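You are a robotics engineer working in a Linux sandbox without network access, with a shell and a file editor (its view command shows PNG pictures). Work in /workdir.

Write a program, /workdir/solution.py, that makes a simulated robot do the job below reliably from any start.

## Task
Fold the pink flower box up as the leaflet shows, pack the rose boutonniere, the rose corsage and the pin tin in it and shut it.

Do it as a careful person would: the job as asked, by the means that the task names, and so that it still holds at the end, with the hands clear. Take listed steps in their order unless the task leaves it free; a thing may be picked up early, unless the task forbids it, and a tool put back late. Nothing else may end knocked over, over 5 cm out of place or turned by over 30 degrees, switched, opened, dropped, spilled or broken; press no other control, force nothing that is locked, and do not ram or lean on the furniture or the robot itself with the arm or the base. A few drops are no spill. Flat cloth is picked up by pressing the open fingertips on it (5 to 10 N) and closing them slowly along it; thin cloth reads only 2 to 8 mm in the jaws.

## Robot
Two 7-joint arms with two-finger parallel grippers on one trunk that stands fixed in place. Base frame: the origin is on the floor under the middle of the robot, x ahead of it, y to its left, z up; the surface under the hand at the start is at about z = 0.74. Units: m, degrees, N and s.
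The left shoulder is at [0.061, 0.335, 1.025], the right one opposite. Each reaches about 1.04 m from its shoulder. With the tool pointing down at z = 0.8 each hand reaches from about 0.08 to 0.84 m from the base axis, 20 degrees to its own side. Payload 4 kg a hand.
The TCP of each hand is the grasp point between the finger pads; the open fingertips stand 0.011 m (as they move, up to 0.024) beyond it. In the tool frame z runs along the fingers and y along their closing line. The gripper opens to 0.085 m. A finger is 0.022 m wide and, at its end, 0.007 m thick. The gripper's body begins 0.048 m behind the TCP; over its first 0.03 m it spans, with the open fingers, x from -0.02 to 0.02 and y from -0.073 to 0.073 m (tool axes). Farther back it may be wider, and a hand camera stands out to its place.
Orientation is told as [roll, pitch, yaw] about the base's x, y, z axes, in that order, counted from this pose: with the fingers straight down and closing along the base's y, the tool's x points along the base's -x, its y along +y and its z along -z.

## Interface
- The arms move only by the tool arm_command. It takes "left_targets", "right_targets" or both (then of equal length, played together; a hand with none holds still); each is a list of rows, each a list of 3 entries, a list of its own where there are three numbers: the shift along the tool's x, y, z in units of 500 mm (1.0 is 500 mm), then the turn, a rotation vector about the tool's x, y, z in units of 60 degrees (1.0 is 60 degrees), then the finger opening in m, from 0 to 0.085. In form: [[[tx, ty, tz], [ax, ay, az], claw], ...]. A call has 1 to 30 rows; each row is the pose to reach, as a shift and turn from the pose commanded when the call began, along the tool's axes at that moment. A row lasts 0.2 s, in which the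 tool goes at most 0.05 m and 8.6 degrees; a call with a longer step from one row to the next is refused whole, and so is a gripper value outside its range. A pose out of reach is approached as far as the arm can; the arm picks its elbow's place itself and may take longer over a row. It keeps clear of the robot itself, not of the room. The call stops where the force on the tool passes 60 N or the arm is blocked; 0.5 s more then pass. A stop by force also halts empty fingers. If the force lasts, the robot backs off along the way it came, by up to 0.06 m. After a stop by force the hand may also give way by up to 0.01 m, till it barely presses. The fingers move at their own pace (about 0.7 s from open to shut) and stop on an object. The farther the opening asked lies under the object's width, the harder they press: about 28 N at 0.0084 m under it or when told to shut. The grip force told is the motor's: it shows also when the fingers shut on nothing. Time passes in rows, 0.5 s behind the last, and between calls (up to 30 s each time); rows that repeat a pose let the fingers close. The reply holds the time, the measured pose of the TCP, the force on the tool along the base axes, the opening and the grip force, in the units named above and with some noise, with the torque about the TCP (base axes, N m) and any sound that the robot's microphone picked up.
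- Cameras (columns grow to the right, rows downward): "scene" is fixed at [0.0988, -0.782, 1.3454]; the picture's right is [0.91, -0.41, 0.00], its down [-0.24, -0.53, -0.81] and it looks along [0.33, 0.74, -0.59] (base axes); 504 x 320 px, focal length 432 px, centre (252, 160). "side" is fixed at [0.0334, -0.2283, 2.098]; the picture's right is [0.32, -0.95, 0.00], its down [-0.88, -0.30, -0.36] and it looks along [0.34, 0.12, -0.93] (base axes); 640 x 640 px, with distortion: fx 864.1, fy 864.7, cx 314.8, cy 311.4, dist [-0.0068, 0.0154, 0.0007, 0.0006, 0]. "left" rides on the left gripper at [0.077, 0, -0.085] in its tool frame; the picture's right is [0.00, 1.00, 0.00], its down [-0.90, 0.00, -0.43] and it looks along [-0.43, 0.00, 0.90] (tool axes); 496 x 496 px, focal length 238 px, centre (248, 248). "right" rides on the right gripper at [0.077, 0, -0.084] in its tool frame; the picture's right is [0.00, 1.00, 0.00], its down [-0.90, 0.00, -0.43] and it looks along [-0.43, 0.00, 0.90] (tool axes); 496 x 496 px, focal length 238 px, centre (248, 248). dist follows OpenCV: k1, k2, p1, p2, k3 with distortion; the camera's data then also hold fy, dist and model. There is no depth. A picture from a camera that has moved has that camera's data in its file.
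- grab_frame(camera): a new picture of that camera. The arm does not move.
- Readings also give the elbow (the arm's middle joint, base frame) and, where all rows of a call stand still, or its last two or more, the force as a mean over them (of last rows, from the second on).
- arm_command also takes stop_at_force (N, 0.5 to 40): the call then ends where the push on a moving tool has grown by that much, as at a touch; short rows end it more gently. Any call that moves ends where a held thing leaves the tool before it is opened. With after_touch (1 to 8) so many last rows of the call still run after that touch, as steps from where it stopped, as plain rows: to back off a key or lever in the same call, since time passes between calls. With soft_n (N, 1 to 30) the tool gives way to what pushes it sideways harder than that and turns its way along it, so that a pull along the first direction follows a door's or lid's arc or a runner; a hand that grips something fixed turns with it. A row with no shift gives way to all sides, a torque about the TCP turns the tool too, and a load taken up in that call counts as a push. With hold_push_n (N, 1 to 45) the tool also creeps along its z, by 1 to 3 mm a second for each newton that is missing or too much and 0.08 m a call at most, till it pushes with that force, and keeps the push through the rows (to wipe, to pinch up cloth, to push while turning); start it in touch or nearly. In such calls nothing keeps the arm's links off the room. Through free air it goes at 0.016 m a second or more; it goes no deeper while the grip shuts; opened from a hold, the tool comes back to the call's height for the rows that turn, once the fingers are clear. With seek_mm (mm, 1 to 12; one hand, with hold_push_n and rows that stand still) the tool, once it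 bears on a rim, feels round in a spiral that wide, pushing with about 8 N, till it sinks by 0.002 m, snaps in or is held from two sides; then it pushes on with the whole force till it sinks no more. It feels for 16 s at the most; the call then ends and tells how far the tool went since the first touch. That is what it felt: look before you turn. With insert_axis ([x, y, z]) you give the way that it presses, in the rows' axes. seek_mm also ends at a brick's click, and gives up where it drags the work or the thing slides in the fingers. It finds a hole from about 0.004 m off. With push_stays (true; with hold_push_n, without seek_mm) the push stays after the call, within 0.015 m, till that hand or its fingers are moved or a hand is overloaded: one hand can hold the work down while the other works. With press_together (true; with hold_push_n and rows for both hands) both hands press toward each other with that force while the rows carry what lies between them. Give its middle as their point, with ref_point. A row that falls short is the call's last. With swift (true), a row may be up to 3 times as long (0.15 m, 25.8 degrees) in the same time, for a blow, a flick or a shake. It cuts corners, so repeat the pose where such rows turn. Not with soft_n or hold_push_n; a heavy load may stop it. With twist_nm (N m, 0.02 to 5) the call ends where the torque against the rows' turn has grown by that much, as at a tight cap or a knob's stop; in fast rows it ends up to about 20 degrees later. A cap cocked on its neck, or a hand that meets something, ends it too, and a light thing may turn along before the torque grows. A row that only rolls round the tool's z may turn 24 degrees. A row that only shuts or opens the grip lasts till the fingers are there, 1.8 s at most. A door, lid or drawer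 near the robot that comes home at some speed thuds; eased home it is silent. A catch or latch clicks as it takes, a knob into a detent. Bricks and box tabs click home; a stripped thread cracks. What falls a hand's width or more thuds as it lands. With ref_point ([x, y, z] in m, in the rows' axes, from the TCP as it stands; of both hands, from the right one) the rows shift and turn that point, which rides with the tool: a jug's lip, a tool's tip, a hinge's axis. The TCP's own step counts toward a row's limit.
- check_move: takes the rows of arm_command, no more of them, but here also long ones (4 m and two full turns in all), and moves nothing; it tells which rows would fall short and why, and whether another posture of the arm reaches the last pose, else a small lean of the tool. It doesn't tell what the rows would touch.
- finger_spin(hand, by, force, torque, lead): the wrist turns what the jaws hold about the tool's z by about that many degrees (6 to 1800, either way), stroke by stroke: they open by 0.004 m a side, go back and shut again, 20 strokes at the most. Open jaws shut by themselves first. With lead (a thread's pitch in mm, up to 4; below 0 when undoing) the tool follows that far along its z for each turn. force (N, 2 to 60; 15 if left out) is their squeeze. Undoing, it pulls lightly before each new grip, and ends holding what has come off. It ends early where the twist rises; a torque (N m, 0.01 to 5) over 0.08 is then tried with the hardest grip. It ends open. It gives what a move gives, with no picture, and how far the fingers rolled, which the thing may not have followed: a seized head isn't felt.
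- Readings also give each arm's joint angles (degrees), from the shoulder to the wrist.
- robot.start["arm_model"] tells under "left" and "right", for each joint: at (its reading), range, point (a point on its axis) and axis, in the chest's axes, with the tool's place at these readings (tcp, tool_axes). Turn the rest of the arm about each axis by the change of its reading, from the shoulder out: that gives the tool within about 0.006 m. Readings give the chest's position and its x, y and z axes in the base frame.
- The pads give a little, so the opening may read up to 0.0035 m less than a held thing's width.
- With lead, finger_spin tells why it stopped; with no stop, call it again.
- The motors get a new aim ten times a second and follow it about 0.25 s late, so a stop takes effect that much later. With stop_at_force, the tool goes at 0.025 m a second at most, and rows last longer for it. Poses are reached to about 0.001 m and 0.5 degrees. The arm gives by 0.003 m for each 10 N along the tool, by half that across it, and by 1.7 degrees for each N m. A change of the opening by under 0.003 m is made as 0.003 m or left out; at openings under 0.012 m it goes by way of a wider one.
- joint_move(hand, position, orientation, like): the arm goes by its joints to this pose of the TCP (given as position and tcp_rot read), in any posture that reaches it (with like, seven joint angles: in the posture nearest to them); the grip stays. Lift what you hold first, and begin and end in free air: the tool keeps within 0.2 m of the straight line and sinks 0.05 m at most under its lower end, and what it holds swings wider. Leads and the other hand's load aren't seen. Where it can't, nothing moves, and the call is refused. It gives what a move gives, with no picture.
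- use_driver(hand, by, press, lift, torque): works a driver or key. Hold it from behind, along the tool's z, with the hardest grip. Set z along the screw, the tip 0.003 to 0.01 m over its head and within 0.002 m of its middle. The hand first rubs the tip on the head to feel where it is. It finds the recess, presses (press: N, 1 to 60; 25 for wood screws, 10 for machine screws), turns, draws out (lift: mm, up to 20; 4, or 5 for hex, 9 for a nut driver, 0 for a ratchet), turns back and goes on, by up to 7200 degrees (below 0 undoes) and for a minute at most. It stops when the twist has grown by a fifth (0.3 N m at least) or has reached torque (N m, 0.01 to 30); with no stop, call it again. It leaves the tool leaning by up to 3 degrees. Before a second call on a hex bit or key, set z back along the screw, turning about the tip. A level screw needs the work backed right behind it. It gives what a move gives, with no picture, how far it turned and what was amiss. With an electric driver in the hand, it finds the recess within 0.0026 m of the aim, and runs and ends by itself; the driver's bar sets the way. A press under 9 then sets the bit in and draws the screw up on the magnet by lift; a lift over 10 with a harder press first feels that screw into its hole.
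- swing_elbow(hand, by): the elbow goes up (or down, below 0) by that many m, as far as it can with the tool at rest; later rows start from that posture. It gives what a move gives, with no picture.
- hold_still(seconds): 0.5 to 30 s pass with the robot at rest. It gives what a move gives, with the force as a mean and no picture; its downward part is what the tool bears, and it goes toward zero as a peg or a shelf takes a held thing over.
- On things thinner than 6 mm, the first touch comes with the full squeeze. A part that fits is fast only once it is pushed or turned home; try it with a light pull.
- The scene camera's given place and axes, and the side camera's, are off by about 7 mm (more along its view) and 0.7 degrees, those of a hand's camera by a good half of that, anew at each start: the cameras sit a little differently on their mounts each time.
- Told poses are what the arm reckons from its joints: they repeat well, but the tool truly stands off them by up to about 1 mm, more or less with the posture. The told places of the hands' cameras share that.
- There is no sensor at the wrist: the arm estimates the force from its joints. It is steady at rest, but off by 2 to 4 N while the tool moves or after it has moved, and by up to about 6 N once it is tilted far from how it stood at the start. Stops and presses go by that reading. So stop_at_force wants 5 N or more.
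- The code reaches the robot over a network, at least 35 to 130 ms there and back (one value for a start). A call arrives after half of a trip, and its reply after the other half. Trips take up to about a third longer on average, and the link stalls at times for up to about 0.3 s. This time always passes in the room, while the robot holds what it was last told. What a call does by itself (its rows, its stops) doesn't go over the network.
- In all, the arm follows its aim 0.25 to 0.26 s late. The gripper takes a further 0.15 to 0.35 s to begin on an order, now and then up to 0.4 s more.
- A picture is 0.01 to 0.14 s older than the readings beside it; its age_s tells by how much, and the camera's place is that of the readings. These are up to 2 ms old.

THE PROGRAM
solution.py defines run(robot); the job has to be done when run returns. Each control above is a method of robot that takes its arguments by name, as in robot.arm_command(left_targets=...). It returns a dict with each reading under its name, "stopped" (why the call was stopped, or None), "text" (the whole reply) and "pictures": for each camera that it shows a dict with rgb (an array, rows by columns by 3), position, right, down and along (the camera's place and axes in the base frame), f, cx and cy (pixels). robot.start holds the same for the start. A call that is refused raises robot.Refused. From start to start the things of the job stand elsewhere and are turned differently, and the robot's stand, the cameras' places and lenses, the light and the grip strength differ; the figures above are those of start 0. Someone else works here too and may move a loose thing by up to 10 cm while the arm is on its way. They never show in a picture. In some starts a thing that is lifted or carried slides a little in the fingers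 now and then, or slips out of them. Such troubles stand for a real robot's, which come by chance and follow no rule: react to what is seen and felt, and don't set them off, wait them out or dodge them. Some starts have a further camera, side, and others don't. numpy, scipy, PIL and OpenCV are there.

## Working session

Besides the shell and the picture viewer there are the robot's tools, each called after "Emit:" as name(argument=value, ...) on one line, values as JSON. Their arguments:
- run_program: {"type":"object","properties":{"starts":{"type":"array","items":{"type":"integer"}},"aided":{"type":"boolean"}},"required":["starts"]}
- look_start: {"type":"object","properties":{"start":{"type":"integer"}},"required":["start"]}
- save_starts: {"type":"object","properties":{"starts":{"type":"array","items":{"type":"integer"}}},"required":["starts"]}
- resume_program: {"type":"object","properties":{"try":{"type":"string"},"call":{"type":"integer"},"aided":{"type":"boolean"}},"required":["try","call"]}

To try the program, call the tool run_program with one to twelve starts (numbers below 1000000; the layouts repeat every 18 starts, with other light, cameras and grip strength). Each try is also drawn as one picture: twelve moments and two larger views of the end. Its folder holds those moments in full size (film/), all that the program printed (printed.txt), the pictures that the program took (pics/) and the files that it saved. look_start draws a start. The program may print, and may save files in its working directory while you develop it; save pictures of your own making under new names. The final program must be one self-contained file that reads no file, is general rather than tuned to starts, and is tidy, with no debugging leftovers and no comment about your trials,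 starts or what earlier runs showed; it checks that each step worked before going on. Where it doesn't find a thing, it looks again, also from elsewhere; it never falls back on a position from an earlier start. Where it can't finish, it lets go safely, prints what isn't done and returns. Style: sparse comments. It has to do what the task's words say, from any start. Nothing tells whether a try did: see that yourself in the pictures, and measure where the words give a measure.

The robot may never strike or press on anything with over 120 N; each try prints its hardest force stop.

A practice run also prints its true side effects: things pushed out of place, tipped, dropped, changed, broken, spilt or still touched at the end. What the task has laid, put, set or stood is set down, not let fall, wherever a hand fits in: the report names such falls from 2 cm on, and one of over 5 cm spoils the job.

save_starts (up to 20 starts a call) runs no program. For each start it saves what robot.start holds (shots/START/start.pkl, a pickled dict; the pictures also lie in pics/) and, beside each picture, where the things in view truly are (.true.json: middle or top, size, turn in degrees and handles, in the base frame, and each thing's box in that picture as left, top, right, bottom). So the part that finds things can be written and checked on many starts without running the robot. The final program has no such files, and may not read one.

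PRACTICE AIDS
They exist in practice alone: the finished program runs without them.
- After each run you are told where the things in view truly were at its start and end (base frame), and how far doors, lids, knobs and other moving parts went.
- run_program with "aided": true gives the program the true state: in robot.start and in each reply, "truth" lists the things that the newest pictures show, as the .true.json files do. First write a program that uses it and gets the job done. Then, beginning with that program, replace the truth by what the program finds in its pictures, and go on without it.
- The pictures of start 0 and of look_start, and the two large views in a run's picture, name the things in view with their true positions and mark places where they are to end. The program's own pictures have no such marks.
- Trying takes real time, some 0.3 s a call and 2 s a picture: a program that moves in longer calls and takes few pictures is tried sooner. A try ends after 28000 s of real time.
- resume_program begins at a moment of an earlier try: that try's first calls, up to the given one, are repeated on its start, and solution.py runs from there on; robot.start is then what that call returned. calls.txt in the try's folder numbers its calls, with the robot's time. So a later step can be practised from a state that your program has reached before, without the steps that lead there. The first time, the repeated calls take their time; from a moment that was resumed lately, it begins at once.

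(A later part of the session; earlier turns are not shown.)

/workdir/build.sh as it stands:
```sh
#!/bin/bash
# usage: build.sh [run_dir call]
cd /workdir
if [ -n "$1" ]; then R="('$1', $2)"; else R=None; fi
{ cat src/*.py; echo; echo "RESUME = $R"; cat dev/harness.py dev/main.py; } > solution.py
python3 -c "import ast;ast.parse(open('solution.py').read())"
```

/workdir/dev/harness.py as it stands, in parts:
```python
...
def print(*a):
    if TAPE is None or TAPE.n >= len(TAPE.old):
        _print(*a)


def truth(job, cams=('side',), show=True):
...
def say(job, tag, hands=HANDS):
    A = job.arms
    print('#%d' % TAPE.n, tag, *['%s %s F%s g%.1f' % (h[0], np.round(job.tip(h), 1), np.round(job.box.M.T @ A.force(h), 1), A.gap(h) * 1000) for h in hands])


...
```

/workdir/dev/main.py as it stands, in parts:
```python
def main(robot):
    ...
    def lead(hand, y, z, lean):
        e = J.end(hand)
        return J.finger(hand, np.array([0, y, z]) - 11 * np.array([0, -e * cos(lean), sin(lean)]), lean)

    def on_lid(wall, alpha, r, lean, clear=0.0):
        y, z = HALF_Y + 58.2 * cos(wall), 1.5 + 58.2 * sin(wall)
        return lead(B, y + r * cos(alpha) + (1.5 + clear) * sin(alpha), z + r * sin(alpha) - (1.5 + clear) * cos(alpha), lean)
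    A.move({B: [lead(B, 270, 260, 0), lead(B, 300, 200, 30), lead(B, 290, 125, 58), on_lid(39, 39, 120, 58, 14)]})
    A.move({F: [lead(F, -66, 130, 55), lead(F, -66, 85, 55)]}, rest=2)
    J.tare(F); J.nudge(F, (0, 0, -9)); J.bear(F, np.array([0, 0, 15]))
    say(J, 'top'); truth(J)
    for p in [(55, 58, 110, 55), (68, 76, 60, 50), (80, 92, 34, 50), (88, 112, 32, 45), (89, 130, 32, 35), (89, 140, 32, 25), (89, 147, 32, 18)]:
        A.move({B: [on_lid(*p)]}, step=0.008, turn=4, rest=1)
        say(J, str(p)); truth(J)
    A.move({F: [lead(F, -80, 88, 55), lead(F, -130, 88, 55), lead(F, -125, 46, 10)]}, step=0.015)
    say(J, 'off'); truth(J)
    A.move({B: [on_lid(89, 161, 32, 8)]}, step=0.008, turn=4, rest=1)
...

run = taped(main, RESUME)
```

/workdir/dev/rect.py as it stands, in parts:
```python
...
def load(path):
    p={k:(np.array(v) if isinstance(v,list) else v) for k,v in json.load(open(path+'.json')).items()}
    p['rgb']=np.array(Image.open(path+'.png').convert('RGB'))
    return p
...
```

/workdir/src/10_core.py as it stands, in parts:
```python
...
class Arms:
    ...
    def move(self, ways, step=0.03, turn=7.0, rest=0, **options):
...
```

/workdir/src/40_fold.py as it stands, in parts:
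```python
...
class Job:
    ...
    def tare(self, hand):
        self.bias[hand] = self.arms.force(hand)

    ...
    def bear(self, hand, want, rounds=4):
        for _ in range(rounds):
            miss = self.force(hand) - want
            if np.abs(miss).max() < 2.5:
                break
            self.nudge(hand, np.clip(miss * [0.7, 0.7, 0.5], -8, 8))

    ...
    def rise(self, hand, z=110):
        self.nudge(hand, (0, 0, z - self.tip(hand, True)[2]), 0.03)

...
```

```bash
cd /workdir; cat runs/024_start4/printed.txt | cut -c1-220 | tail -60; cat runs/023_start4/printed.txt | cut -c1-220 | tail -40
```

```text
   #183 T bw=38 fw=90 iw=95 ls=89 rfe=90 rs=89 wt=84 box [-1 18 51] -2.0 38
#191 edge hinge 77.8 give 9.8 r [-135.8  250.5   -0.2] F[-11.   -5.1   3.9] g0.0
   #194 T bw=38 iw=95 lbe=85 llw=21 ls=89 rbe=85 rs=89 wt=84 box [-1 18 51] -2.0 38
#195 up r [-95.8 210.7  34.5] F[-1.  -2.2 -0.6] g0.0
   #196 T bw=38 iw=95 lbe=85 llw=89 ls=89 rbe=85 rs=89 wt=84 box [ 0 18 51] -2.0 38
#198 bent r [-60.2 210.2  23.3] F[-2.5 -2.4  0. ] g0.0
   #199 T bw=38 iw=95 lbe=85 llw=148 ls=89 rbe=85 rs=89 wt=84 box [ 0 18 51] -2.0 38
   #201 T bw=38 iw=95 lbe=85 llw=87 ls=89 rbe=85 rs=89 wt=84 box [ 0 18 51] -2.0 38
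#210 edge hinge 79.8 give 9.0 r [137.8 250.2   1.5] F[14.4  0.8  2.5] g0.0
   #213 T bw=38 iw=95 lbe=85 llw=87 ls=89 rlw=23 rs=89 wt=84 box [-1 18 51] -2.0 38
#214 up r [ 98.7 210.   34.8] F[ 5.1 -5.2 -0.5] g0.0
   #215 T bw=38 lbe=85 llw=87 ls=89 rbe=85 rlw=88 rs=89 wt=84 box [-1 18 51] -2.0 38
#217 bent r [ 63.  210.1  23.5] F[ 5.2 -4.1  0.9] g0.0
   #218 T bw=38 iw=95 lbe=85 llw=87 ls=89 rbe=85 rlw=145 rs=89 wt=84 box [-1 18 51] -2.0 38
   #220 T bw=38 lbe=85 llw=87 ls=89 rbe=85 rlw=86 rs=89 wt=84 box [-1 18 51] -2.0 38
#235 edge hinge 292.3 give 6.5 l [ -0.1 348.3  -0.2] F[ 0.3 12.4  4.3] g0.0
   #238 T bw=38 iw=95 lbe=85 llw=87 ls=89 lf=20 rbe=85 rlw=86 rs=89 wt=84 box [-1 18 51] -2.0 38
#239 up l [  0.3 309.1  32.3] F[0.6 5.  2.9] g0.0
   #240 T bw=38 iw=95 lbe=85 llw=87 ls=89 lf=82 rbe=85 rlw=86 rs=89 wt=84 box [-1 18 51] -2.0 38
#242 bent l [ -0.3 287.7  33.4] F[0.8 4.  4.5] g0.0
   #243 T bw=37 iw=95 lbe=85 llw=87 ls=89 lf=110 rbe=85 rlw=86 rs=89 wt=84 box [-1 18 51] -2.0 38
   #245 T bw=37 iw=95 lbe=85 llw=87 ls=89 lf=64 rbe=85 rlw=86 rs=89 wt=84 box [-1 18 51] -2.0 38
   #247 T bw=37 iw=95 lbe=85 llw=87 ls=89 lf=64 rbe=85 rlw=86 rs=89 wt=84 box [-1 18 51] -2.0 38
#251 flap l [ -0.5 303.4  22.6] F[-0.1  3.7  4.6] g3.2 r [  0.6 215.9   6. ] F[-0.  -9.2 27.9] g0.0
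   #252 T bw=37 iw=95 lbe=85 llw=87 ls=89 lf=65 rbe=85 rlw=86 rs=89 wt=84 box [-1 18 51] -2.0 37
#255 lower 10 l [ -0.  296.7  61.8] F[-0.1  1.7  0.2] g2.7
   #256 T bw=34 fw=90 iw=95 lbe=84 llw=87 ls=89 lf=64 rbe=84 rlw=86 wt=84 box [ 2  8 33] -2.0 23
#257 lower 20 l [ -0.5 282.1  97.3] F[1.  0.3 1.8] g2.7
   #258 T bw=32 fw=90 iw=95 lbe=84 llw=87 ls=89 lf=64 rbe=84 rlw=86 wt=84 box [ 2  2 17] -2.0 11
#259 lower 30 l [ -0.7 262.5 131.6] F[ 0.6 -0.6  0.2] g2.7
   #260 T bw=31 fw=90 iw=95 lbe=83 llw=87 ls=89 lf=64 rbe=83 rlw=86 wt=84 box [3 1 2] -1.0 0
#261 lower 40 l [ -0.9 237.6 160.6] F[-0.6  0.7  2.5] g2.7
   #262 T bw=40 fw=90 iw=95 lbe=85 llw=87 ls=89 lf=64 rbe=85 rlw=86 wt=84 box [3 1 2] -1.0 0
#263 lower 50 l [ -0.4 207.7 184.8] F[-1.   0.4 -0.4] g2.7
   #264 T bw=49 fw=90 iw=95 lbe=86 llw=87 ls=89 lf=64 rbe=86 rlw=86 wt=84 box [3 0 2] -1.0 0
   #268 T bw=39 fw=90 iw=95 lbe=85 llw=87 ls=89 lf=64 rbe=85 rlw=86 wt=84 box [3 0 1] -1.0 0
   #183 T bw=38 fw=90 iw=95 ls=89 rfe=90 rs=89 wt=84 box [-1 18 51] -2.0 38
#192 edge hinge 77.7 give 10.1 r [-135.7  250.9   -0.1] F[-11.9  -4.9   4.9] g0.0
#195 bent r [-59.3 207.7  20.4] F[-0.6 -3.5  1.5] g0.0
   #196 T bw=37 iw=95 lbe=85 llw=152 ls=89 rbe=85 rs=89 wt=84 box [ 0 18 51] -2.0 37
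   #198 T bw=37 iw=95 lbe=85 llw=90 ls=89 rbe=85 rs=89 wt=84 box [ 0 18 51] -2.0 37
#209 edge hinge 79.8 give 8.8 r [137.8 249.8   0.4] F[13.3  2.8  0.4] g0.0
#212 bent r [ 57.7 208.1  20.4] F[ 2.8 -2.5 -1. ] g0.0
   #213 T bw=37 lbe=85 llw=90 ls=89 rbe=85 rfe=90 rlw=29 rs=89 wt=84 box [-1 18 51] -2.0 37
   #215 T bw=37 lbe=85 llw=90 ls=89 rbe=85 rfe=90 rlw=29 rs=89 box [-1 18 51] -2.0 37
#231 edge hinge 292.1 give 7.5 l [  0.2 348.1  -0.1] F[ 1.3 13.5  3.7] g0.0
#234 bent l [  0.3 287.7  34. ] F[0.8 2.7 1.9] g0.0
   #235 T bw=37 iw=95 lbe=85 llw=90 ls=89 lf=110 rbe=85 rlw=29 rs=89 wt=84 box [-1 18 51] -2.0 37
   #237 T bw=37 iw=95 lbe=85 llw=90 ls=89 lf=64 rbe=85 rlw=29 rs=89 wt=84 box [-1 18 51] -2.0 37
   #239 T bw=37 iw=95 lbe=85 llw=90 ls=89 lf=64 rbe=85 rlw=29 rs=89 wt=84 box [-1 18 51] -2.0 37
```

```bash
cd /workdir; python3 - <<'E'
s=open('dev/main.py').read()
i=s.index("    A.move({F: [lead(F, -66, 130, 55)")
j=s.index("run = taped")
new='''    A.move({F: [lead(F, -100, 130, 40), lead(F, -95, 48, 40), lead(F, -84, 48, 40)]}, step=0.02, rest=2)
    J.tare(F)
    say(J, 'block'); truth(J)
    for p in [(55, 58, 110, 55), (68, 76, 60, 50), (80, 92, 34, 50), (88, 112, 32, 45), (89, 130, 32, 35), (89, 140, 32, 25), (89, 150, 32, 18), (89, 160, 32, 12), (89, 167, 32, 10)]:
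        A.move({B: [on_lid(*p)]}, step=0.008, turn=4, rest=1)
        say(J, str(p)); truth(J)
    A.robot.hold_still(seconds=7)
    for p in [(-84, 50, 25), (-84, 54, 10), (-84, 65, 10), (-78, 65, 10), (-73, 65, 10)]:
        A.move({F: [lead(F, *p)]}, step=0.006, turn=4, rest=1)
        say(J, str(p)); truth(J)
    truth(J, [F, B, 'scene'])


'''
open('dev/main.py','w').write(s[:i]+new+s[j:])
E
./build.sh 024_start4 268
```

```text
(no output)
```

Emit:
resume_program(try="024_start4", call=268, aided=true)

```text
start 4: the program ran to its end; ended at 501 s after 35 calls; force stops 0; side effects: wedding box lid is still touched; wedding box flap is still touched; picture: runs/026_start4/film.png
truly, at the start (base frame, m): pink flower box middle [0.4, -0.045, 0.741], turned -1.0 degrees; rose boutonniere middle [0.478, -0.348, 0.753], turned 6.0 degrees; pink flower box inside top [0.4, -0.044, 0.743], turned -1.0 degrees; rose corsage middle [0.573, 0.391, 0.755], turned 154.0 degrees; pin tin middle [0.27, -0.434, 0.75], turned -97.0 degrees; pink flower box back wall middle [0.403, 0.065, 0.741], turned to -0.0 degrees (shut 90.0, open 0.0); pink flower box right back ear middle [0.518, 0.059, 0.741], turned to 0.0 degrees (shut 90.0, open 0.0); pink flower box lid middle [0.406, 0.171, 0.741], turned to 0.0 degrees (shut 90.0, open 0.0); pink flower box right lid wing middle [0.51, 0.172, 0.741], turned to 0.0 degrees (shut 90.0, open 0.0); pink flower box right side middle [0.516, -0.048, 0.741], turned to -0.0 degrees (shut 90.0, open 0.0); pink flower box inner wall middle [0.396, -0.22, 0.741], turned to -0.0 degrees (shut 90.0, open 0.0); flower box leaflet middle [0.719, 0.076, 0.873], turned -93.0 degrees; pink flower box left back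 ear middle [0.288, 0.065, 0.741], turned to 0.0 degrees (shut 90.0, open 0.0); pink flower box wall top middle [0.397, -0.188, 0.741], turned to -0.0 degrees (shut 90.0, open 0.0); pink flower box left lid wing middle [0.301, 0.177, 0.741], turned to 0.0 degrees (shut 90.0, open 0.0); pink flower box left side middle [0.285, -0.042, 0.741], turned to -0.0 degrees (shut 90.0, open 0.0)
truly, at the end (base frame, m): pink flower box middle [0.404, -0.052, 0.741], turned -2.0 degrees; rose boutonniere middle [0.478, -0.348, 0.753], turned 6.0 degrees; rose corsage middle [0.573, 0.391, 0.755], turned 154.0 degrees; pin tin middle [0.27, -0.434, 0.75], turned -97.0 degrees; pink flower box wall top middle [0.402, -0.131, 0.8], turned to 84.5 degrees (shut 90.0, open 0.0); pink flower box lid flap middle [0.402, -0.114, 0.855], turned to 94.5 degrees (shut 90.0, open 0.0); pink flower box inner wall middle [0.402, -0.127, 0.772], turned to 94.8 degrees (shut 90.0, open 0.0); pink flower box front wall middle [0.402, -0.134, 0.771], turned to 89.5 degrees (shut 90.0, open 0.0); pink flower box lid middle [0.405, -0.037, 0.838], turned to 59.2 degrees (shut 90.0, open 0.0); pink flower box back wall middle [0.407, 0.029, 0.771], turned to 90.4 degrees (shut 90.0, open 0.0); pink flower box left lid wing middle [0.321, -0.049, 0.821], turned to 87.3 degrees (shut 90.0, open 0.0); pink flower box right lid wing middle [0.487, -0.054, 0.821], turned to 87.3 degrees (shut 90.0, open 0.0); pink flower box left side middle [0.317, -0.05, 0.771], turned to 88.9 degrees (shut 90.0, open 0.0); pink flower box right side middle [0.491, -0.055, 0.771], turned to 88.9 degrees (shut 90.0, open 0.0); flower box leaflet middle [0.719, 0.076, 0.873], turned -93.0 degrees
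truly, parts that move: pink flower box back wall turns from 90 (shut) to 0 (open) degrees: -0 at the start, -0 to 90.5 on the way, 90.4 at the end; pink flower box right back ear turns from 90 (shut) to 0 (open) degrees: 0 at the start, 0 to 90.1 on the way, 90 at the end; pink flower box lid turns from 90 (shut) to 0 (open) degrees: 0 at the start, 0 to 70.2 on the way, 59.2 at the end; pink flower box right lid wing turns from 90 (shut) to 0 (open) degrees: 0 at the start, 0 to 87.6 on the way, 87.3 at the end; pink flower box right side turns from 90 (shut) to 0 (open) degrees: -0 at the start, -0 to 88.9 on the way, 88.9 at the end; pink flower box inner wall turns from 90 (shut) to 0 (open) degrees: -0 at the start, -0 to 95 on the way, 94.8 at the end; pink flower box left back ear turns from 90 (shut) to 0 (open) degrees: 0 at the start, 0 to 90.1 on the way, 90 at the end; pink flower box wall top turns from 90 (shut) to 0 (open) degrees: -0 at the start, -0 to 84.5 on the way, 84.5 at the end
0.7] F[ 2.6 -2.7 -1.3] g0.0
   #275 T bw=70 lbe=88 llw=87 ls=89 lid=2 lf=64 rbe=88 rlw=86 box [0 0 2] -1.0 0
#276 (80, 92, 34, 50) l [-0.1 99.4 84.3] F[ 0.1  3.7 -0.8] g0.0 r [  0.1 -92.   40.7] F[ 2.8 -3.4 -1.3] g0.0
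   #277 T bw=82 lbe=89 llw=87 ls=89 lid=3 lf=64 rbe=89 rlw=86 box [0 0 1] -1.0 0
#278 (88, 112, 32, 45) l [ 0.5 81.9 82.4] F[0.6 6.  1.2] g0.0 r [  0.4 -93.   40.5] F[ 2.5 -5.4 -1.4] g0.0
   #279 T bw=90 lbe=90 llw=87 ls=89 lid=11 lf=64 rbe=90 rlw=86 box [ 1 -2  2] -2.0 0
#280 (89, 130, 32, 35) l [ 0.7 73.9 79.7] F[0.2 5.3 2.9] g0.0 r [  0.5 -93.4  40.6] F[ 2.9 -6.  -1.6] g0.0
   #281 T bw=90 lbe=90 llw=87 ls=89 lid=28 rbe=90 rlw=86 rs=89 box [ 1 -3  1] -2.0 0
#282 (89, 140, 32, 25) l [ 0.4 70.1 77.6] F[-0.5  4.9  2.2] g0.0 r [  0.5 -93.4  40.6] F[ 2.6 -6.1 -1.7] g0.0
   #283 T bw=90 lbe=90 llw=87 ls=89 lid=40 lf=64 rbe=90 rlw=86 box [ 1 -3  1] -2.0 0
#284 (89, 150, 32, 18) l [ 0.4 67.1 75.2] F[-0.8  5.2  5. ] g0.0 r [  0.5 -93.4  40.6] F[ 2.5 -5.8 -1.5] g0.0
   #285 T bw=90 lbe=90 llw=87 ls=89 lid=50 lf=64 rbe=90 rlw=87 box [ 1 -3  1] -2.0 0
#286 (89, 160, 32, 12) l [ 0.6 64.1 71.5] F[0.3 4.4 4.9] g0.0 r [  0.5 -93.4  40.5] F[ 2.7 -5.6 -1.5] g0.0
   #287 T bw=90 lbe=90 llw=87 ls=89 lid=62 lf=64 rbe=90 rlw=87 box [ 1 -3  1] -2.0 0
#288 (89, 167, 32, 10) l [ 0.3 62.7 68.3] F[0.1 2.7 5.5] g0.0 r [  0.5 -93.1  40.5] F[ 2.7 -5.7 -1.6] g0.0
   #289 T bw=90 lbe=90 llw=88 ls=89 lid=70 lf=64 rbe=90 rlw=88 box [ 1 -2  1] -2.0 0
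#291 (-84, 50, 25) l [ 0.9 63.3 69. ] F[0.5 3.6 6.4] g0.0 r [  0.2 -94.7  45. ] F[ 2.6 -5.7 -0.5] g0.0
   #292 T bw=90 lbe=90 llw=88 ls=89 lid=69 lf=68 rbe=90 rlw=88 box [ 1 -2  2] -2.0 0
#293 (-84, 54, 10) l [ 0.9 63.9 70.5] F[-0.1  5.2  8.6] g0.0 r [ -0.8 -96.1  51. ] F[ 3.  -6.4 -1.5] g0.0
   #294 T bw=90 lbe=90 llw=88 ls=89 lid=65 lf=78 rbe=90 rlw=87 box [ 1 -2  1] -2.0 0
#295 (-84, 65, 10) l [ 1.3 63.2 71.8] F[-0.8  4.7 10.5] g0.0 r [ -0.5 -94.8  62.5] F[ 2.9 -3.6 -2.4] g0.0
   #296 T bw=90 lbe=90 llw=87 ls=89 lid=62 lf=80 rbe=90 rlw=87 box [ 2 -4  1] -2.0 0
#297 (-78, 65, 10) l [ 1.4 63.3 72.2] F[-0.8  4.9 11.2] g0.0 r [  0.1 -88.8  62.4] F[ 0.6 -3.3 -2. ] g0.0
   #298 T bw=90 lbe=90 llw=87 ls=89 lid=60 lf=88 rbe=90 rlw=87 box [ 2 -4  1] -2.0 0
#299 (-73, 65, 10) l [ 1.4 63.  72.8] F[-0.9  5.3 12. ] g0.0 r [  0.4 -83.7  62.5] F[ 1.1 -4.9 -2.3] g0.0
   #300 T bw=90 lbe=90 llw=87 ls=89 lid=59 lf=94 rbe=90 rlw=87 box [ 2 -4  1] -2.0 0
   #303 T bw=90 lbe=90 llw=87 ls=89 lid=59 lf=94 rbe=90 rlw=87 rs=89 box [ 2 -4  1] -2.0 0
```

```bash
cd /workdir; python3 - <<'E'
s=open('dev/main.py').read()
i=s.index("    for p in [(55, 58, 110, 55)")
j=s.index("run = taped")
new='''    J.tare(B)
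    for p in [(55, 58, 110, 55), (68, 76, 60, 50), (80, 92, 34, 50), (88, 112, 26, 48), (89, 130, 20, 42), (89, 145, 17, 35), (89, 156, 15, 26, -2)]:
        A.move({B: [on_lid(*p)]}, step=0.008, turn=4, rest=1)
        say(J, str(p)); truth(J)
    J.bear(B, np.array([0, 3, 14]))
    say(J, 'bear'); truth(J)
    A.move({F: [lead(F, -112, 60, 35), lead(F, -112, 108, 20)]}, step=0.012)
    say(J, 'round'); truth(J)
    for p in [(-87, 101, 20), (-77, 92, 20), (-66, 87, 20), (-66, 76, 20), (-66, 65, 20)]:
        A.move({F: [lead(F, *p)]}, step=0.006, turn=4, rest=1)
        say(J, str(p)); truth(J)
    A.move({F: [lead(F, -90, 70, 20), lead(F, -90, 125, 20), lead(F, -50, 125, 20)]}, step=0.012)
    say(J, 'over'); truth(J)
    J.tare(F)
    for z in (100, 85, 72, 62):
        A.move({F: [lead(F, -54, z + 7, 20)]}, step=0.006, rest=1)
        say(J, 'z %d' % z); truth(J)
    J.bear(F, np.array([0, 0, 15]))
    A.robot.hold_still(seconds=10)
    say(J, 'shut'); truth(J)
    J.rise(F, 130); truth(J)
    J.rise(B, 130); truth(J)
    A.robot.hold_still(seconds=20)
    truth(J, [F, B, 'scene'])


'''
open('dev/main.py','w').write(s[:i]+new+s[j:])
E
./build.sh 024_start4 268
```

```text
(no output)
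```

Emit:
resume_program(try="024_start4", call=268, aided=true)

```text
start 4: the program ran to its end; ended at 550 s after 58 calls; force stops 0; side effects: wedding box lid is still touched; picture: runs/027_start4/film.png
truly, at the start (base frame, m): pink flower box middle [0.4, -0.045, 0.741], turned -1.0 degrees; rose boutonniere middle [0.478, -0.348, 0.753], turned 6.0 degrees; pink flower box inside top [0.4, -0.044, 0.743], turned -1.0 degrees; rose corsage middle [0.573, 0.391, 0.755], turned 154.0 degrees; pin tin middle [0.27, -0.434, 0.75], turned -97.0 degrees; pink flower box back wall middle [0.403, 0.065, 0.741], turned to -0.0 degrees (shut 90.0, open 0.0); pink flower box right back ear middle [0.518, 0.059, 0.741], turned to 0.0 degrees (shut 90.0, open 0.0); pink flower box lid middle [0.406, 0.171, 0.741], turned to 0.0 degrees (shut 90.0, open 0.0); pink flower box right lid wing middle [0.51, 0.172, 0.741], turned to 0.0 degrees (shut 90.0, open 0.0); pink flower box right side middle [0.516, -0.048, 0.741], turned to -0.0 degrees (shut 90.0, open 0.0); pink flower box inner wall middle [0.396, -0.22, 0.741], turned to -0.0 degrees (shut 90.0, open 0.0); flower box leaflet middle [0.719, 0.076, 0.873], turned -93.0 degrees; pink flower box left back ear middle [0.288, 0.065, 0.741], turned to 0.0 degrees (shut 90.0, open 0.0); pink flower box wall top middle [0.397, -0.188, 0.741], turned to -0.0 degrees (shut 90.0, open 0.0); pink flower box left lid wing middle [0.301, 0.177, 0.741], turned to 0.0 degrees (shut 90.0, open 0.0); pink flower box left side middle [0.285, -0.042, 0.741], turned to -0.0 degrees (shut 90.0, open 0.0)
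truly, at the end (base frame, m): pink flower box middle [0.399, -0.14, 0.741], turned -1.0 degrees; rose boutonniere middle [0.478, -0.348, 0.753], turned 6.0 degrees; pink flower box inside top [0.399, -0.138, 0.743], turned -1.0 degrees; rose corsage middle [0.573, 0.391, 0.755], turned 154.0 degrees; pin tin middle [0.27, -0.434, 0.75], turned -97.0 degrees; pink flower box lid middle [0.401, 0.012, 0.856], turned to 8.1 degrees (shut 90.0, open 0.0); pink flower box lid flap middle [0.401, 0.033, 0.943], turned to 63.6 degrees (shut 90.0, open 0.0); pink flower box right lid wing middle [0.485, -0.007, 0.87], turned to 85.5 degrees (shut 90.0, open 0.0); pink flower box left lid wing middle [0.318, -0.005, 0.87], turned to 86.9 degrees (shut 90.0, open 0.0); pink flower box wall top middle [0.398, -0.218, 0.8], turned to 84.4 degrees (shut 90.0, open 0.0); pink flower box right back ear middle [0.458, -0.061, 0.771], turned to 86.7 degrees (shut 90.0, open 0.0); pink flower box left back ear middle [0.342, -0.059, 0.771], turned to 86.7 degrees (shut 90.0, open 0.0); pink flower box right side middle [0.486, -0.141, 0.771], turned to 88.9 degrees (shut 90.0, open 0.0); pink flower box back wall middle [0.4, -0.041, 0.765], turned to 53.9 degrees (shut 90.0, open 0.0); pink flower box left side middle [0.312, -0.139, 0.771], turned to 88.9 degrees (shut 90.0, open 0.0); pink flower box inner wall middle [0.398, -0.215, 0.772], turned to 94.9 degrees (shut 90.0, open 0.0)
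truly, parts that move: pink flower box back wall turns from 90 (shut) to 0 (open) degrees: -0 at the start, -0 to 90.6 on the way, 53.9 at the end; pink flower box right back ear turns from 90 (shut) to 0 (open) degrees: 0 at the start, 0 to 91.6 on the way, 86.7 at the end; pink flower box lid turns from 90 (shut) to 0 (open) degrees: 0 at the start, 0 to 22.1 on the way, 8.1 at the end; pink flower box right lid wing turns from 90 (shut) to 0 (open) degrees: 0 at the start, 0 to 85.6 on the way, 85.5 at the end; pink flower box right side turns from 90 (shut) to 0 (open) degrees: -0 at the start, -0 to 88.9 on the way, 88.9 at the end; pink flower box inner wall turns from 90 (shut) to 0 (open) degrees: -0 at the start, -0 to 95 on the way, 94.9 at the end; pink flower box left back ear turns from 90 (shut) to 0 (open) degrees: 0 at the start, 0 to 91.6 on the way, 86.7 at the end; pink flower box wall top turns from 90 (shut) to 0 (open) degrees: -0 at the start, -0 to 84.4 on the way, 84.4 at the end
-1.0 0
#291 round l [ 1.2 87.6 54.5] F[-1.6  5.3 13.1] g0.0 r [   0.6 -122.2  104.4] F[-1.7 -3.3 -0.4] g0.0
   #292 T bw=90 lbe=90 llw=87 ls=89 lid=8 rbe=90 rlw=86 rs=89 box [ 1 -3  1] -1.0 0
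#293 (-87, 101, 20) l [ 1.4 87.1 54.5] F[-1.3  4.8 13. ] g0.0 r [ -0.3 -96.7  97.3] F[ 1.  -2.4  2. ] g0.0
   #294 T bw=90 lbe=90 llw=87 ls=89 lid=8 rbe=90 rlw=86 rs=89 box [ 1 -4  1] -1.0 0
#295 (-77, 92, 20) l [ 1.5 86.8 54.3] F[-1.   4.4 12.9] g0.0 r [ -0.3 -87.   88.3] F[ 2.1 -2.4  2.4] g0.0
   #296 T bw=90 lbe=90 llw=87 ls=89 lid=8 rbe=90 rlw=86 rs=89 box [ 1 -4  1] -1.0 0
#297 (-66, 87, 20) l [ 1.6 86.5 54.3] F[-0.9  3.9 12.7] g0.0 r [ -0.4 -76.   83.2] F[ 1.4 -2.7  0.8] g0.0
   #298 T bw=90 lbe=90 llw=87 ls=89 lid=8 rbe=90 rlw=86 rs=89 box [ 1 -4  1] -1.0 0
#299 (-66, 76, 20) l [ 1.6 86.3 54.3] F[-0.9  3.7 12.7] g0.0 r [  0.2 -76.3  72.2] F[ 2.7 -2.1  0.5] g0.0
   #300 T bw=90 lbe=90 llw=87 ls=89 lid=8 rbe=90 rlw=86 rs=89 box [ 1 -5  1] -1.0 0
#301 (-66, 65, 20) l [ 1.6 86.4 54.5] F[-0.7  3.4 12.5] g0.0 r [  0.6 -76.2  64.3] F[-0.1 -3.9  7.5] g0.0
   #302 T bw=90 lbe=90 llw=87 ls=89 lid=8 rbe=90 rlw=86 rs=89 box [ 2 -5  1] -1.0 0
#303 over l [ 1.7 86.2 54.5] F[-0.6  2.9 12.5] g0.0 r [ -0.3 -59.3 121.1] F[ 0.6 -2.6 -0.3] g0.0
   #304 T bw=90 lbe=90 llw=87 ls=89 lid=8 lf=64 rbe=90 rlw=86 box [ 2 -5  1] -1.0 0
#305 z 100 l [ 1.7 86.2 54.5] F[-0.6  2.9 12.5] g0.0 r [  0.1 -64.  103.6] F[ 1.4 -3.1 -0.8] g0.0
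   #306 T bw=90 lbe=90 llw=87 ls=89 lid=8 lf=64 rbe=90 rlw=86 box [ 2 -5  1] -2.0 0
#307 z 85 l [ 1.7 86.2 54.5] F[-0.6  2.9 12.4] g0.0 r [  0.3 -63.5  88.1] F[ 1.1 -4.1 -1.6] g0.0
   #308 T bw=90 lbe=90 llw=87 ls=89 lid=8 rbe=90 rlw=86 rs=89 box [ 2 -5  1] -2.0 0
#309 z 72 l [ 1.7 86.2 54.5] F[-0.5  3.1 12.4] g0.0 r [ -0.7 -63.9  75.8] F[ 1.8 -2.6 -0.3] g0.0
   #310 T bw=90 lbe=90 llw=87 ls=89 lid=8 rbe=90 rlw=86 rs=89 box [ 2 -5  1] -2.0 0
#311 z 62 l [ 1.7 86.2 54.5] F[-0.5  3.  12.3] g0.0 r [  0.1 -63.9  64.9] F[ 2.2 -4.2 -0.6] g0.0
   #312 T bw=90 lbe=90 llw=87 ls=89 lid=8 rbe=90 rlw=86 rs=89 box [ 2 -6  1] -2.0 0
#317 shut l [ 1.8 86.4 54.4] F[-0.5  3.1 12.3] g0.0 r [  3.4 -62.1  42.2] F[ 1.3 -0.9  4.9] g0.0
   #318 T bw=87 lbe=89 llw=87 ls=89 lid=8 rbe=89 rlw=86 rs=89 box [ 1 -8  1] -2.0 0
   #320 T bw=86 lbe=89 llw=87 ls=89 lid=8 lf=64 rbe=89 rlw=86 box [ 1 -9  1] -2.0 0
   #322 T bw=54 lbe=87 llw=87 ls=89 lid=8 lf=64 rbe=87 rlw=86 rs=89 box [ -1 -92   1] -1.0 0
   #326 T bw=54 lbe=87 llw=87 ls=89 lid=8 lf=64 rbe=87 rlw=86 rs=89 box [ -1 -92   1] -1.0 0
```

```bash
cd /workdir; tail -n +8 runs/027_start4/printed.txt | cut -c1-200 | head -30
```

```text
#276 (80, 92, 34, 50) l [-0.1 99.2 83.7] F[ 0.   3.6 -0.9] g0.0 r [ -0.3 -92.5  41.1] F[ 3.4 -3.3 -0.9] g0.0
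   #277 T bw=82 lbe=89 llw=87 ls=89 lid=3 lf=64 rbe=89 rlw=86 box [ 1 -1  2] -2.0 0
#278 (88, 112, 26, 48) l [ 0.1 83.5 76.6] F[0.5 5.9 2.8] g0.0 r [ -0.3 -93.2  41.1] F[ 3.  -5.1 -1. ] g0.0
   #279 T bw=90 lbe=90 llw=87 ls=89 lid=9 rbe=90 rlw=86 rs=89 box [ 1 -2  1] -1.0 0
#280 (89, 130, 20, 42) l [ 0.6 81.6 70.9] F[1.6 6.9 6.1] g0.0 r [ -0.2 -93.8  41.2] F[ 3.  -6.2 -0.6] g0.0
   #281 T bw=90 lbe=90 llw=87 ls=89 lid=16 rbe=90 rlw=86 rs=89 box [ 1 -3  1] -1.0 0
#282 (89, 145, 17, 35) l [ 0.9 82.3 67.4] F[1.2 8.4 8.4] g0.0 r [ -0.1 -94.2  40.9] F[ 2.5 -7.9 -0.8] g0.0
   #283 T bw=90 lbe=90 llw=87 ls=89 lid=18 rbe=90 rlw=86 rs=89 box [ 1 -3  1] -1.0 0
#284 (89, 156, 15, 26, -2) l [ 1.5 83.  65.2] F[-1.8 12.5 12.3] g0.0 r [  0.1 -94.6  40.9] F[ 2.7 -8.7 -0.8] g0.0
   #285 T bw=91 lbe=92 llw=87 ls=89 lid=22 rbe=92 rlw=86 rs=89 box [ 1 -4  1] -1.0 0
#289 bear l [ 1.  88.2 54.3] F[-2.   6.6 13.6] g0.0 r [  0.4 -93.5  41. ] F[ 3.8 -6.3 -1.3] g0.0
   #290 T bw=90 lbe=90 llw=87 ls=89 lid=8 rbe=90 rlw=86 rs=89 box [ 1 -3  1] -1.0 0
#291 round l [ 1.2 87.6 54.5] F[-1.6  5.3 13.1] g0.0 r [   0.6 -122.2  104.4] F[-1.7 -3.3 -0.4] g0.0
   #292 T bw=90 lbe=90 llw=87 ls=89 lid=8 rbe=90 rlw=86 rs=89 box [ 1 -3  1] -1.0 0
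#293 (-87, 101, 20) l [ 1.4 87.1 54.5] F[-1.3  4.8 13. ] g0.0 r [ -0.3 -96.7  97.3] F[ 1.  -2.4  2. ] g0.0
   #294 T bw=90 lbe=90 llw=87 ls=89 lid=8 rbe=90 rlw=86 rs=89 box [ 1 -4  1] -1.0 0
#295 (-77, 92, 20) l [ 1.5 86.8 54.3] F[-1.   4.4 12.9] g0.0 r [ -0.3 -87.   88.3] F[ 2.1 -2.4  2.4] g0.0
   #296 T bw=90 lbe=90 llw=87 ls=89 lid=8 rbe=90 rlw=86 rs=89 box [ 1 -4  1] -1.0 0
#297 (-66, 87, 20) l [ 1.6 86.5 54.3] F[-0.9  3.9 12.7] g0.0 r [ -0.4 -76.   83.2] F[ 1.4 -2.7  0.8] g0.0
   #298 T bw=90 lbe=90 llw=87 ls=89 lid=8 rbe=90 rlw=86 rs=89 box [ 1 -4  1] -1.0 0
#299 (-66, 76, 20) l [ 1.6 86.3 54.3] F[-0.9  3.7 12.7] g0.0 r [  0.2 -76.3  72.2] F[ 2.7 -2.1  0.5] g0.0
   #300 T bw=90 lbe=90 llw=87 ls=89 lid=8 rbe=90 rlw=86 rs=89 box [ 1 -5  1] -1.0 0
#301 (-66, 65, 20) l [ 1.6 86.4 54.5] F[-0.7  3.4 12.5] g0.0 r [  0.6 -76.2  64.3] F[-0.1 -3.9  7.5] g0.0
   #302 T bw=90 lbe=90 llw=87 ls=89 lid=8 rbe=90 rlw=86 rs=89 box [ 2 -5  1] -1.0 0
#303 over l [ 1.7 86.2 54.5] F[-0.6  2.9 12.5] g0.0 r [ -0.3 -59.3 121.1] F[ 0.6 -2.6 -0.3] g0.0
   #304 T bw=90 lbe=90 llw=87 ls=89 lid=8 lf=64 rbe=90 rlw=86 box [ 2 -5  1] -1.0 0
#305 z 100 l [ 1.7 86.2 54.5] F[-0.6  2.9 12.5] g0.0 r [  0.1 -64.  103.6] F[ 1.4 -3.1 -0.8] g0.0
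   #306 T bw=90 lbe=90 llw=87 ls=89 lid=8 lf=64 rbe=90 rlw=86 box [ 2 -5  1] -2.0 0
#307 z 85 l [ 1.7 86.2 54.5] F[-0.6  2.9 12.4] g0.0 r [  0.3 -63.5  88.1] F[ 1.1 -4.1 -1.6] g0.0
   #308 T bw=90 lbe=90 llw=87 ls=89 lid=8 rbe=90 rlw=86 rs=89 box [ 2 -5  1] -2.0 0
```

```bash
cd /workdir; python3 - <<'E'
s=open('dev/main.py').read()
i=s.index("    for p in [(55, 58, 110, 55)")
j=s.index("    A.move({F: [lead(F, -112, 60, 35)")
new='''    A.move({B: [on_lid(*p) for p in [(55, 58, 110, 55), (68, 76, 60, 50), (80, 92, 38, 50), (88, 112, 36, 45), (89, 130, 36, 35), (89, 140, 36, 25), (89, 150, 36, 18), (89, 160, 36, 12), (89, 164, 36, 10)]]}, step=0.008, turn=4, rest=1)
    say(J, 'lid'); truth(J)
'''
open('dev/main.py','w').write(s[:i]+new+s[j:])
E
./build.sh 024_start4 268
```

```text
(no output)
```

Emit:
resume_program(try="024_start4", call=268, aided=true)

```text
start 4: the program ran to its end; ended at 537 s after 40 calls; force stops 0; side effects: none; picture: runs/028_start4/film.png
truly, at the start (base frame, m): pink flower box middle [0.4, -0.045, 0.741], turned -1.0 degrees; rose boutonniere middle [0.478, -0.348, 0.753], turned 6.0 degrees; pink flower box inside top [0.4, -0.044, 0.743], turned -1.0 degrees; rose corsage middle [0.573, 0.391, 0.755], turned 154.0 degrees; pin tin middle [0.27, -0.434, 0.75], turned -97.0 degrees; pink flower box back wall middle [0.403, 0.065, 0.741], turned to -0.0 degrees (shut 90.0, open 0.0); pink flower box right back ear middle [0.518, 0.059, 0.741], turned to 0.0 degrees (shut 90.0, open 0.0); pink flower box lid middle [0.406, 0.171, 0.741], turned to 0.0 degrees (shut 90.0, open 0.0); pink flower box right lid wing middle [0.51, 0.172, 0.741], turned to 0.0 degrees (shut 90.0, open 0.0); pink flower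 box right side middle [0.516, -0.048, 0.741], turned to -0.0 degrees (shut 90.0, open 0.0); pink flower box inner wall middle [0.396, -0.22, 0.741], turned to -0.0 degrees (shut 90.0, open 0.0); flower box leaflet middle [0.719, 0.076, 0.873], turned -93.0 degrees; pink flower box left back ear middle [0.288, 0.065, 0.741], turned to 0.0 degrees (shut 90.0, open 0.0); pink flower box wall top middle [0.397, -0.188, 0.741], turned to -0.0 degrees (shut 90.0, open 0.0); pink flower box left lid wing middle [0.301, 0.177, 0.741], turned to 0.0 degrees (shut 90.0, open 0.0); pink flower box left side middle [0.285, -0.042, 0.741], turned to -0.0 degrees (shut 90.0, open 0.0)
truly, at the end (base frame, m): pink flower box middle [0.404, -0.038, 0.741], turned -2.0 degrees; rose boutonniere middle [0.478, -0.348, 0.753], turned 6.0 degrees; rose corsage middle [0.573, 0.391, 0.755], turned 154.0 degrees; pin tin middle [0.27, -0.434, 0.75], turned -97.0 degrees; pink flower box wall top middle [0.402, -0.117, 0.8], turned to 84.4 degrees (shut 90.0, open 0.0); pink flower box lid middle [0.404, -0.031, 0.801], turned to 90.8 degrees (shut 90.0, open 0.0); pink flower box lid flap middle [0.402, -0.108, 0.779], turned to 88.8 degrees (shut 90.0, open 0.0); pink flower box inner wall middle [0.402, -0.113, 0.772], turned to 94.9 degrees (shut 90.0, open 0.0); pink flower box front wall middle [0.402, -0.12, 0.771], turned to 89.5 degrees (shut 90.0, open 0.0); pink flower box back wall middle [0.406, 0.045, 0.771], turned to 87.7 degrees (shut 90.0, open 0.0); pink flower box left lid wing middle [0.321, -0.033, 0.779], turned to 88.1 degrees (shut 90.0, open 0.0); pink flower box right lid wing middle [0.487, -0.037, 0.779], turned to 88.1 degrees (shut 90.0, open 0.0); pink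 flower box left side middle [0.317, -0.036, 0.771], turned to 89.2 degrees (shut 90.0, open 0.0); pink flower box right side middle [0.491, -0.041, 0.771], turned to 89.2 degrees (shut 90.0, open 0.0); flower box leaflet middle [0.719, 0.076, 0.873], turned -93.0 degrees
truly, parts that move: pink flower box back wall turns from 90 (shut) to 0 (open) degrees: -0 at the start, -0 to 90.4 on the way, 87.7 at the end; pink flower box right back ear turns from 90 (shut) to 0 (open) degrees: 0 at the start, 0 to 90 on the way, 89.5 at the end; pink flower box lid turns from 90 (shut) to 0 (open) degrees: 0 at the start, 0 to 90.8 on the way, 90.8 at the end; pink flower box right lid wing turns from 90 (shut) to 0 (open) degrees: 0 at the start, 0 to 88.1 on the way, 88.1 at the end; pink flower box right side turns from 90 (shut) to 0 (open) degrees: -0 at the start, -0 to 89.2 on the way, 89.2 at the end; pink flower box inner wall turns from 90 (shut) to 0 (open) degrees: -0 at the start, -0 to 95 on the way, 94.9 at the end; pink flower box left back ear turns from 90 (shut) to 0 (open) degrees: 0 at the start, 0 to 90 on the way, 89.5 at the end; pink flower box wall top turns from 90 (shut) to 0 (open) degrees: -0 at the start, -0 to 84.4 on the way, 84.4 at the end
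 rlw=88 box [ 1 -2  1] -1.0 0
#275 round l [ 0.3 58.6 70.8] F[0.4 1.1 3.7] g0.0 r [   0.9 -122.2  104.8] F[ 2.2 -2.9 -0.7] g0.0
   #276 T bw=90 lbe=90 llw=88 ls=89 lid=68 lf=64 rbe=90 rlw=88 box [ 1 -3  1] -1.0 0
#277 (-87, 101, 20) l [ 0.3 58.7 70.7] F[0.3 1.2 4.3] g0.0 r [  0.  -96.7  97. ] F[ 2.2 -4.8  0. ] g0.0
   #278 T bw=90 lbe=90 llw=88 ls=89 lid=68 lf=64 rbe=90 rlw=88 box [ 1 -3  1] -1.0 0
#279 (-77, 92, 20) l [ 0.3 59.9 70.4] F[0.3 2.2 4.7] g0.0 r [  0.4 -87.5  87.9] F[ 2.9 -3.4  0.4] g0.0
   #280 T bw=89 lbe=90 llw=88 ls=89 lid=70 lf=82 rbe=90 rlw=88 box [ 1 -3  1] -1.0 0
#281 (-66, 87, 20) l [-0.  60.4 70. ] F[0.3 3.5 4.7] g0.0 r [  0.4 -77.   83.5] F[ 2.8 -5.9  0.8] g0.0
   #282 T bw=88 lbe=90 llw=88 ls=89 lid=71 lf=106 rbe=90 rlw=88 box [ 1 -3  1] -1.0 0
#283 (-66, 76, 20) l [-0.1 59.6 69.4] F[-0.2  1.7  2.5] g0.0 r [  0.1 -76.6  72.3] F[ 2.2 -4.8  0.5] g0.0
   #284 T bw=86 lbe=89 llw=88 ls=89 lid=77 lf=99 rbe=89 rlw=88 box [1 0 1] -1.0 0
#285 (-66, 65, 20) l [ 0.1 59.2 69.6] F[-0.6  0.7  3.1] g0.0 r [ -0.3 -76.1  61. ] F[ 2.  -1.7 -0.3] g0.0
   #286 T bw=87 lbe=89 llw=88 ls=89 lid=79 lf=94 rbe=89 rlw=88 box [0 5 1] -2.0 0
#287 over l [ 0.  59.4 69.6] F[-0.8  1.4  2.8] g0.0 r [ -0.1 -59.7 120.9] F[-0.3 -2.   1.1] g0.0
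   #288 T bw=87 lbe=89 llw=88 ls=89 lid=79 lf=94 rbe=89 rlw=88 box [0 5 1] -2.0 0
#289 z 100 l [ 0.  59.4 69.6] F[-0.8  1.4  2.9] g0.0 r [  0.3 -63.6 102.7] F[ 0.9 -2.1 -1.6] g0.0
   #290 T bw=87 lbe=89 llw=88 ls=89 lid=79 lf=94 rbe=89 rlw=88 box [0 5 1] -2.0 0
#291 z 85 l [ 0.  59.5 69.1] F[-0.7  1.1  2. ] g0.0 r [  0.4 -63.7  88.4] F[ 2.1 -3.7  1. ] g0.0
   #292 T bw=87 lbe=89 llw=88 ls=89 lid=82 lf=94 rbe=89 rlw=88 box [1 7 1] -2.0 0
#293 z 72 l [ 0.1 59.4 69.3] F[-0.6  1.1  1.9] g0.0 r [  0.2 -64.3  75. ] F[ 4.1 -3.9  2.4] g0.0
   #294 T bw=87 lbe=89 llw=88 ls=89 lid=86 lf=92 rbe=89 rlw=88 box [1 9 1] -2.0 0
#295 z 62 l [ 0.1 59.4 69.3] F[-0.7  1.1  2. ] g0.0 r [  0.1 -64.4  65.5] F[ 4.3 -3.   0.9] g0.0
   #296 T bw=88 lbe=90 llw=88 ls=89 lid=90 lf=90 rbe=90 rlw=88 box [1 9 1] -2.0 0
#299 shut l [-0.2 59.4 69.4] F[-0.6  1.   2.1] g0.0 r [  1.4 -64.3  63. ] F[-1.6 -2.6 16.9] g0.0
   #300 T bw=88 lbe=89 llw=88 ls=89 lid=91 lf=89 rbe=89 rlw=88 box [ 2 10  2] -2.0 1
   #302 T bw=88 lbe=90 llw=88 ls=89 lid=91 lf=89 rbe=90 rlw=88 rs=89 box [ 2 10  1] -2.0 0
   #304 T bw=88 lbe=90 llw=88 ls=89 lid=91 lf=89 rbe=90 rlw=88 box [ 2 10  1] -2.0 0
   #308 T bw=88 lbe=90 llw=88 ls=89 lid=91 lf=89 rbe=90 rlw=88 rs=89 box [ 2 10  1] -2.0 0
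```

```bash
cd /workdir; head -14 runs/028_start4/printed.txt | cut -c1-200
```

```text
   #268 T bw=39 lbe=85 llw=87 ls=89 lf=64 rbe=85 rlw=86 box [3 0 1] -1.0 0
#270 block l [  0.1 235.9  92.1] F[-1.   2.7 -0.9] g0.0 r [  0.  -91.7  40.6] F[ 2.9 -2.8 -1.1] g0.0
   #271 T bw=39 lbe=85 llw=87 ls=89 lf=64 rlw=86 rs=89 box [0 0 1] -1.0 0
#273 lid l [ 0.3 59.4 71.4] F[-0.6  4.1  5.2] g0.0 r [  0.1 -93.2  40.7] F[ 2.8 -5.8 -0.9] g0.0
   #274 T bw=90 lbe=90 llw=88 ls=89 lid=67 lf=64 rbe=90 rlw=88 box [ 1 -2  1] -1.0 0
#275 round l [ 0.3 58.6 70.8] F[0.4 1.1 3.7] g0.0 r [   0.9 -122.2  104.8] F[ 2.2 -2.9 -0.7] g0.0
   #276 T bw=90 lbe=90 llw=88 ls=89 lid=68 lf=64 rbe=90 rlw=88 box [ 1 -3  1] -1.0 0
#277 (-87, 101, 20) l [ 0.3 58.7 70.7] F[0.3 1.2 4.3] g0.0 r [  0.  -96.7  97. ] F[ 2.2 -4.8  0. ] g0.0
   #278 T bw=90 lbe=90 llw=88 ls=89 lid=68 lf=64 rbe=90 rlw=88 box [ 1 -3  1] -1.0 0
#279 (-77, 92, 20) l [ 0.3 59.9 70.4] F[0.3 2.2 4.7] g0.0 r [  0.4 -87.5  87.9] F[ 2.9 -3.4  0.4] g0.0
   #280 T bw=89 lbe=90 llw=88 ls=89 lid=70 lf=82 rbe=90 rlw=88 box [ 1 -3  1] -1.0 0
#281 (-66, 87, 20) l [-0.  60.4 70. ] F[0.3 3.5 4.7] g0.0 r [  0.4 -77.   83.5] F[ 2.8 -5.9  0.8] g0.0
   #282 T bw=88 lbe=90 llw=88 ls=89 lid=71 lf=106 rbe=90 rlw=88 box [ 1 -3  1] -1.0 0
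#283 (-66, 76, 20) l [-0.1 59.6 69.4] F[-0.2  1.7  2.5] g0.0 r [  0.1 -76.6  72.3] F[ 2.2 -4.8  0.5] g0.0
```

```bash
cd /workdir; cat dev/rect.py dev/maps.py dev/base.py | head -120; python3 - <<'E'
import json,glob,math,pickle
for s in range(18):
    T={}
    for f in glob.glob('shots/%d/pics/*.true.json'%s):
        for t in json.load(open(f))['things']: T[t['name']]=t
    b=T['pink flower box'];l=T['flower box leaflet']
    g=lambda n:'%5.2f %5.2f %4.0f'%(*T[n]['centre'][:2],T[n]['yaw']) if n in T else '   ---         '
    st=pickle.load(open('shots/%d/start.pkl'%s,'rb'))
    print(s,'box %.3f %6.3f h%5.0f z%.3f'%(*b['centre'][:2],(b['yaw']+90+180)%360-180,b['foot_top_z'][0]),'leaf',g('flower box leaflet'),'bout',g('rose boutonniere'),'cors',g('rose corsage'),'tin',g('pin tin'),list(st['pictures']), [round(v,3) for v in st['chest position']], [n for n in T if 'box' not in n and n not in('rose boutonniere','rose corsage','pin tin')])
E
```

```text
import json,numpy as np,cv2,math,sys
from PIL import Image
def load(path):
    p={k:(np.array(v) if isinstance(v,list) else v) for k,v in json.load(open(path+'.json')).items()}
    p['rgb']=np.array(Image.open(path+'.png').convert('RGB'))
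    return p
def project(p,P):
    d=P-p['position']; z=d@p['along']
    return p['cx']+p['f']*(d@p['right'])/z, p['cy']+p['f']*(d@p['down'])/z
def rectify(p,c,yaw,xr,yr,res,z=0.743):
    X=np.array([math.cos(yaw),math.sin(yaw),0]);Y=np.array([-X[1],X[0],0])
    xs=np.arange(xr[0],xr[1],res); ys=np.arange(yr[0],yr[1],res)
    P=np.array([c[0],c[1],z])+xs[:,None,None]*X+ys[None,:,None]*Y
    u,v=project(p,P)
    return cv2.remap(p['rgb'],u.astype('f4'),v.astype('f4'),cv2.INTER_CUBIC)
if __name__=='__main__':
    ims=[]
    for path in ['runs/002_start0/pics/015_right','shots/0/pics/000_left']:
        im=rectify(load(path),(0.4633,-0.1142),math.radians(-13.9),(-0.16,0.16),(-0.22,0.36),0.0004)
        for y in range(-220,360,20):
            u=int((y+220)/0.4); cv2.line(im,(u,0),(u,800),(0,0,255) if y%100==0 else (130,130,255),1); cv2.putText(im,str(y),(u+2,12),0,0.4,(255,255,0))
        for x in range(-160,160,20):
            v=int((x+160)/0.4); cv2.line(im,(0,v),(1450,v),(0,0,255) if x%100==0 else (130,130,255),1); cv2.putText(im,str(x),(2,v-2),0,0.4,(255,255,0))
        ims.append(im)
    Image.fromarray(np.vstack(ims)).save('/tmp/a.png')
import sys; sys.path.insert(0,'dev')
from rect import *
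W=Image.new('RGB',(400*4,250*5))
for s in range(18):
    im=rectify(load(f'shots/{s}/pics/000_side'),(0,0),0,(0.1,1.1),(-0.8,0.8),0.004,z=0.74)[::-1,::-1].copy()
    for x in np.arange(0.2,1.1,0.2):
        v=int((1.1-x)/0.004); cv2.line(im,(0,v),(400,v),(0,0,255),1)
        cv2.putText(im,'%.1f'%x,(2,v-2),0,0.4,(255,255,0))
    cv2.line(im,(200,0),(200,250),(0,0,255),1)
    cv2.putText(im,str(s),(360,20),0,0.7,(255,0,0),2)
    W.paste(Image.fromarray(im),((s%4)*400,(s//4)*250))
W.save('/tmp/a.png')
import math
import numpy as np
import cv2
from scipy.spatial.transform import Rotation as Rot

DOWN = np.diag([-1.0, 1.0, -1.0])


def rot(axis, deg):
    axis = np.asarray(axis, float)
    return Rot.from_rotvec(axis / np.linalg.norm(axis) * math.radians(deg)).as_matrix()


def from_rpy(rpy):
    return Rot.from_euler("xyz", rpy, degrees=True).as_matrix() @ DOWN


def to_rpy(R):
    return Rot.from_matrix(R @ DOWN).as_euler("xyz", degrees=True)


def turn_between(Ra, Rb):
    return math.degrees(Rot.from_matrix(Ra.T @ Rb).magnitude())


class Arms:
    def __init__(self, robot):
        self.robot = robot
        self.last = robot.start
        self.cmd = {h: self.pose(h) for h in ("left", "right")}
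        self.claw = {h: min(0.085, self.last[h + "_finger_gap"]) for h in ("left", "right")}

    def pose(self, h):
        return np.array(self.last[h + "_position"], float), from_rpy(self.last[h + "_tcp_rot"])

    def dense(self, h, way, step, turn):
        p, R = self.cmd[h]
        claw = self.claw[h]
        out = []
        for w in way:
            q, S = np.asarray(w[0], float), w[1]
            c = w[2] if len(w) > 2 and w[2] is not None else claw
            rv = Rot.from_matrix(R.T @ S).as_rotvec()
            n = max(1, math.ceil(np.linalg.norm(q - p) / step - 1e-6), math.ceil(math.degrees(np.linalg.norm(rv)) / turn - 1e-6))
            for i in range(1, n + 1):
                out.append((p + (q - p) * i / n, R @ Rot.from_rotvec(rv * i / n).as_matrix(), c))
            p, R, claw = q, S, c
        return out

    def rows(self, h, poses):
        p, R = self.cmd[h]
        return [[(R.T @ (q - p) / 0.5).tolist(), (Rot.from_matrix(R.T @ S).as_rotvec() / math.radians(60)).tolist(), float(c)] for q, S, c in poses]

    def move(self, step=0.04, turn=8.0, opts=None, **ways):
        paths = {h: self.dense(h, w, step, turn) for h, w in ways.items() if w}
        n = max(len(v) for v in paths.values())
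        for h, v in paths.items():
            v += [v[-1]] * (n - len(v))
        for i in range(0, n, 30):
            args = {h + "_targets": self.rows(h, v[i:i + 30]) for h, v in paths.items()}
            self.last = self.robot.arm_command(**args, **(opts or {}))
            for h, v in paths.items():
                q, S, c = v[i:i + 30][-1]
                self.claw[h] = c
                self.cmd[h] = self.pose(h) if self.last["stopped"] else (q, S)
            if self.last["stopped"]:
                break
        return self.lastTraceback (most recent call last):
  File "<stdin>", line 6, in <module>
KeyError: 'flower box leaflet'
```

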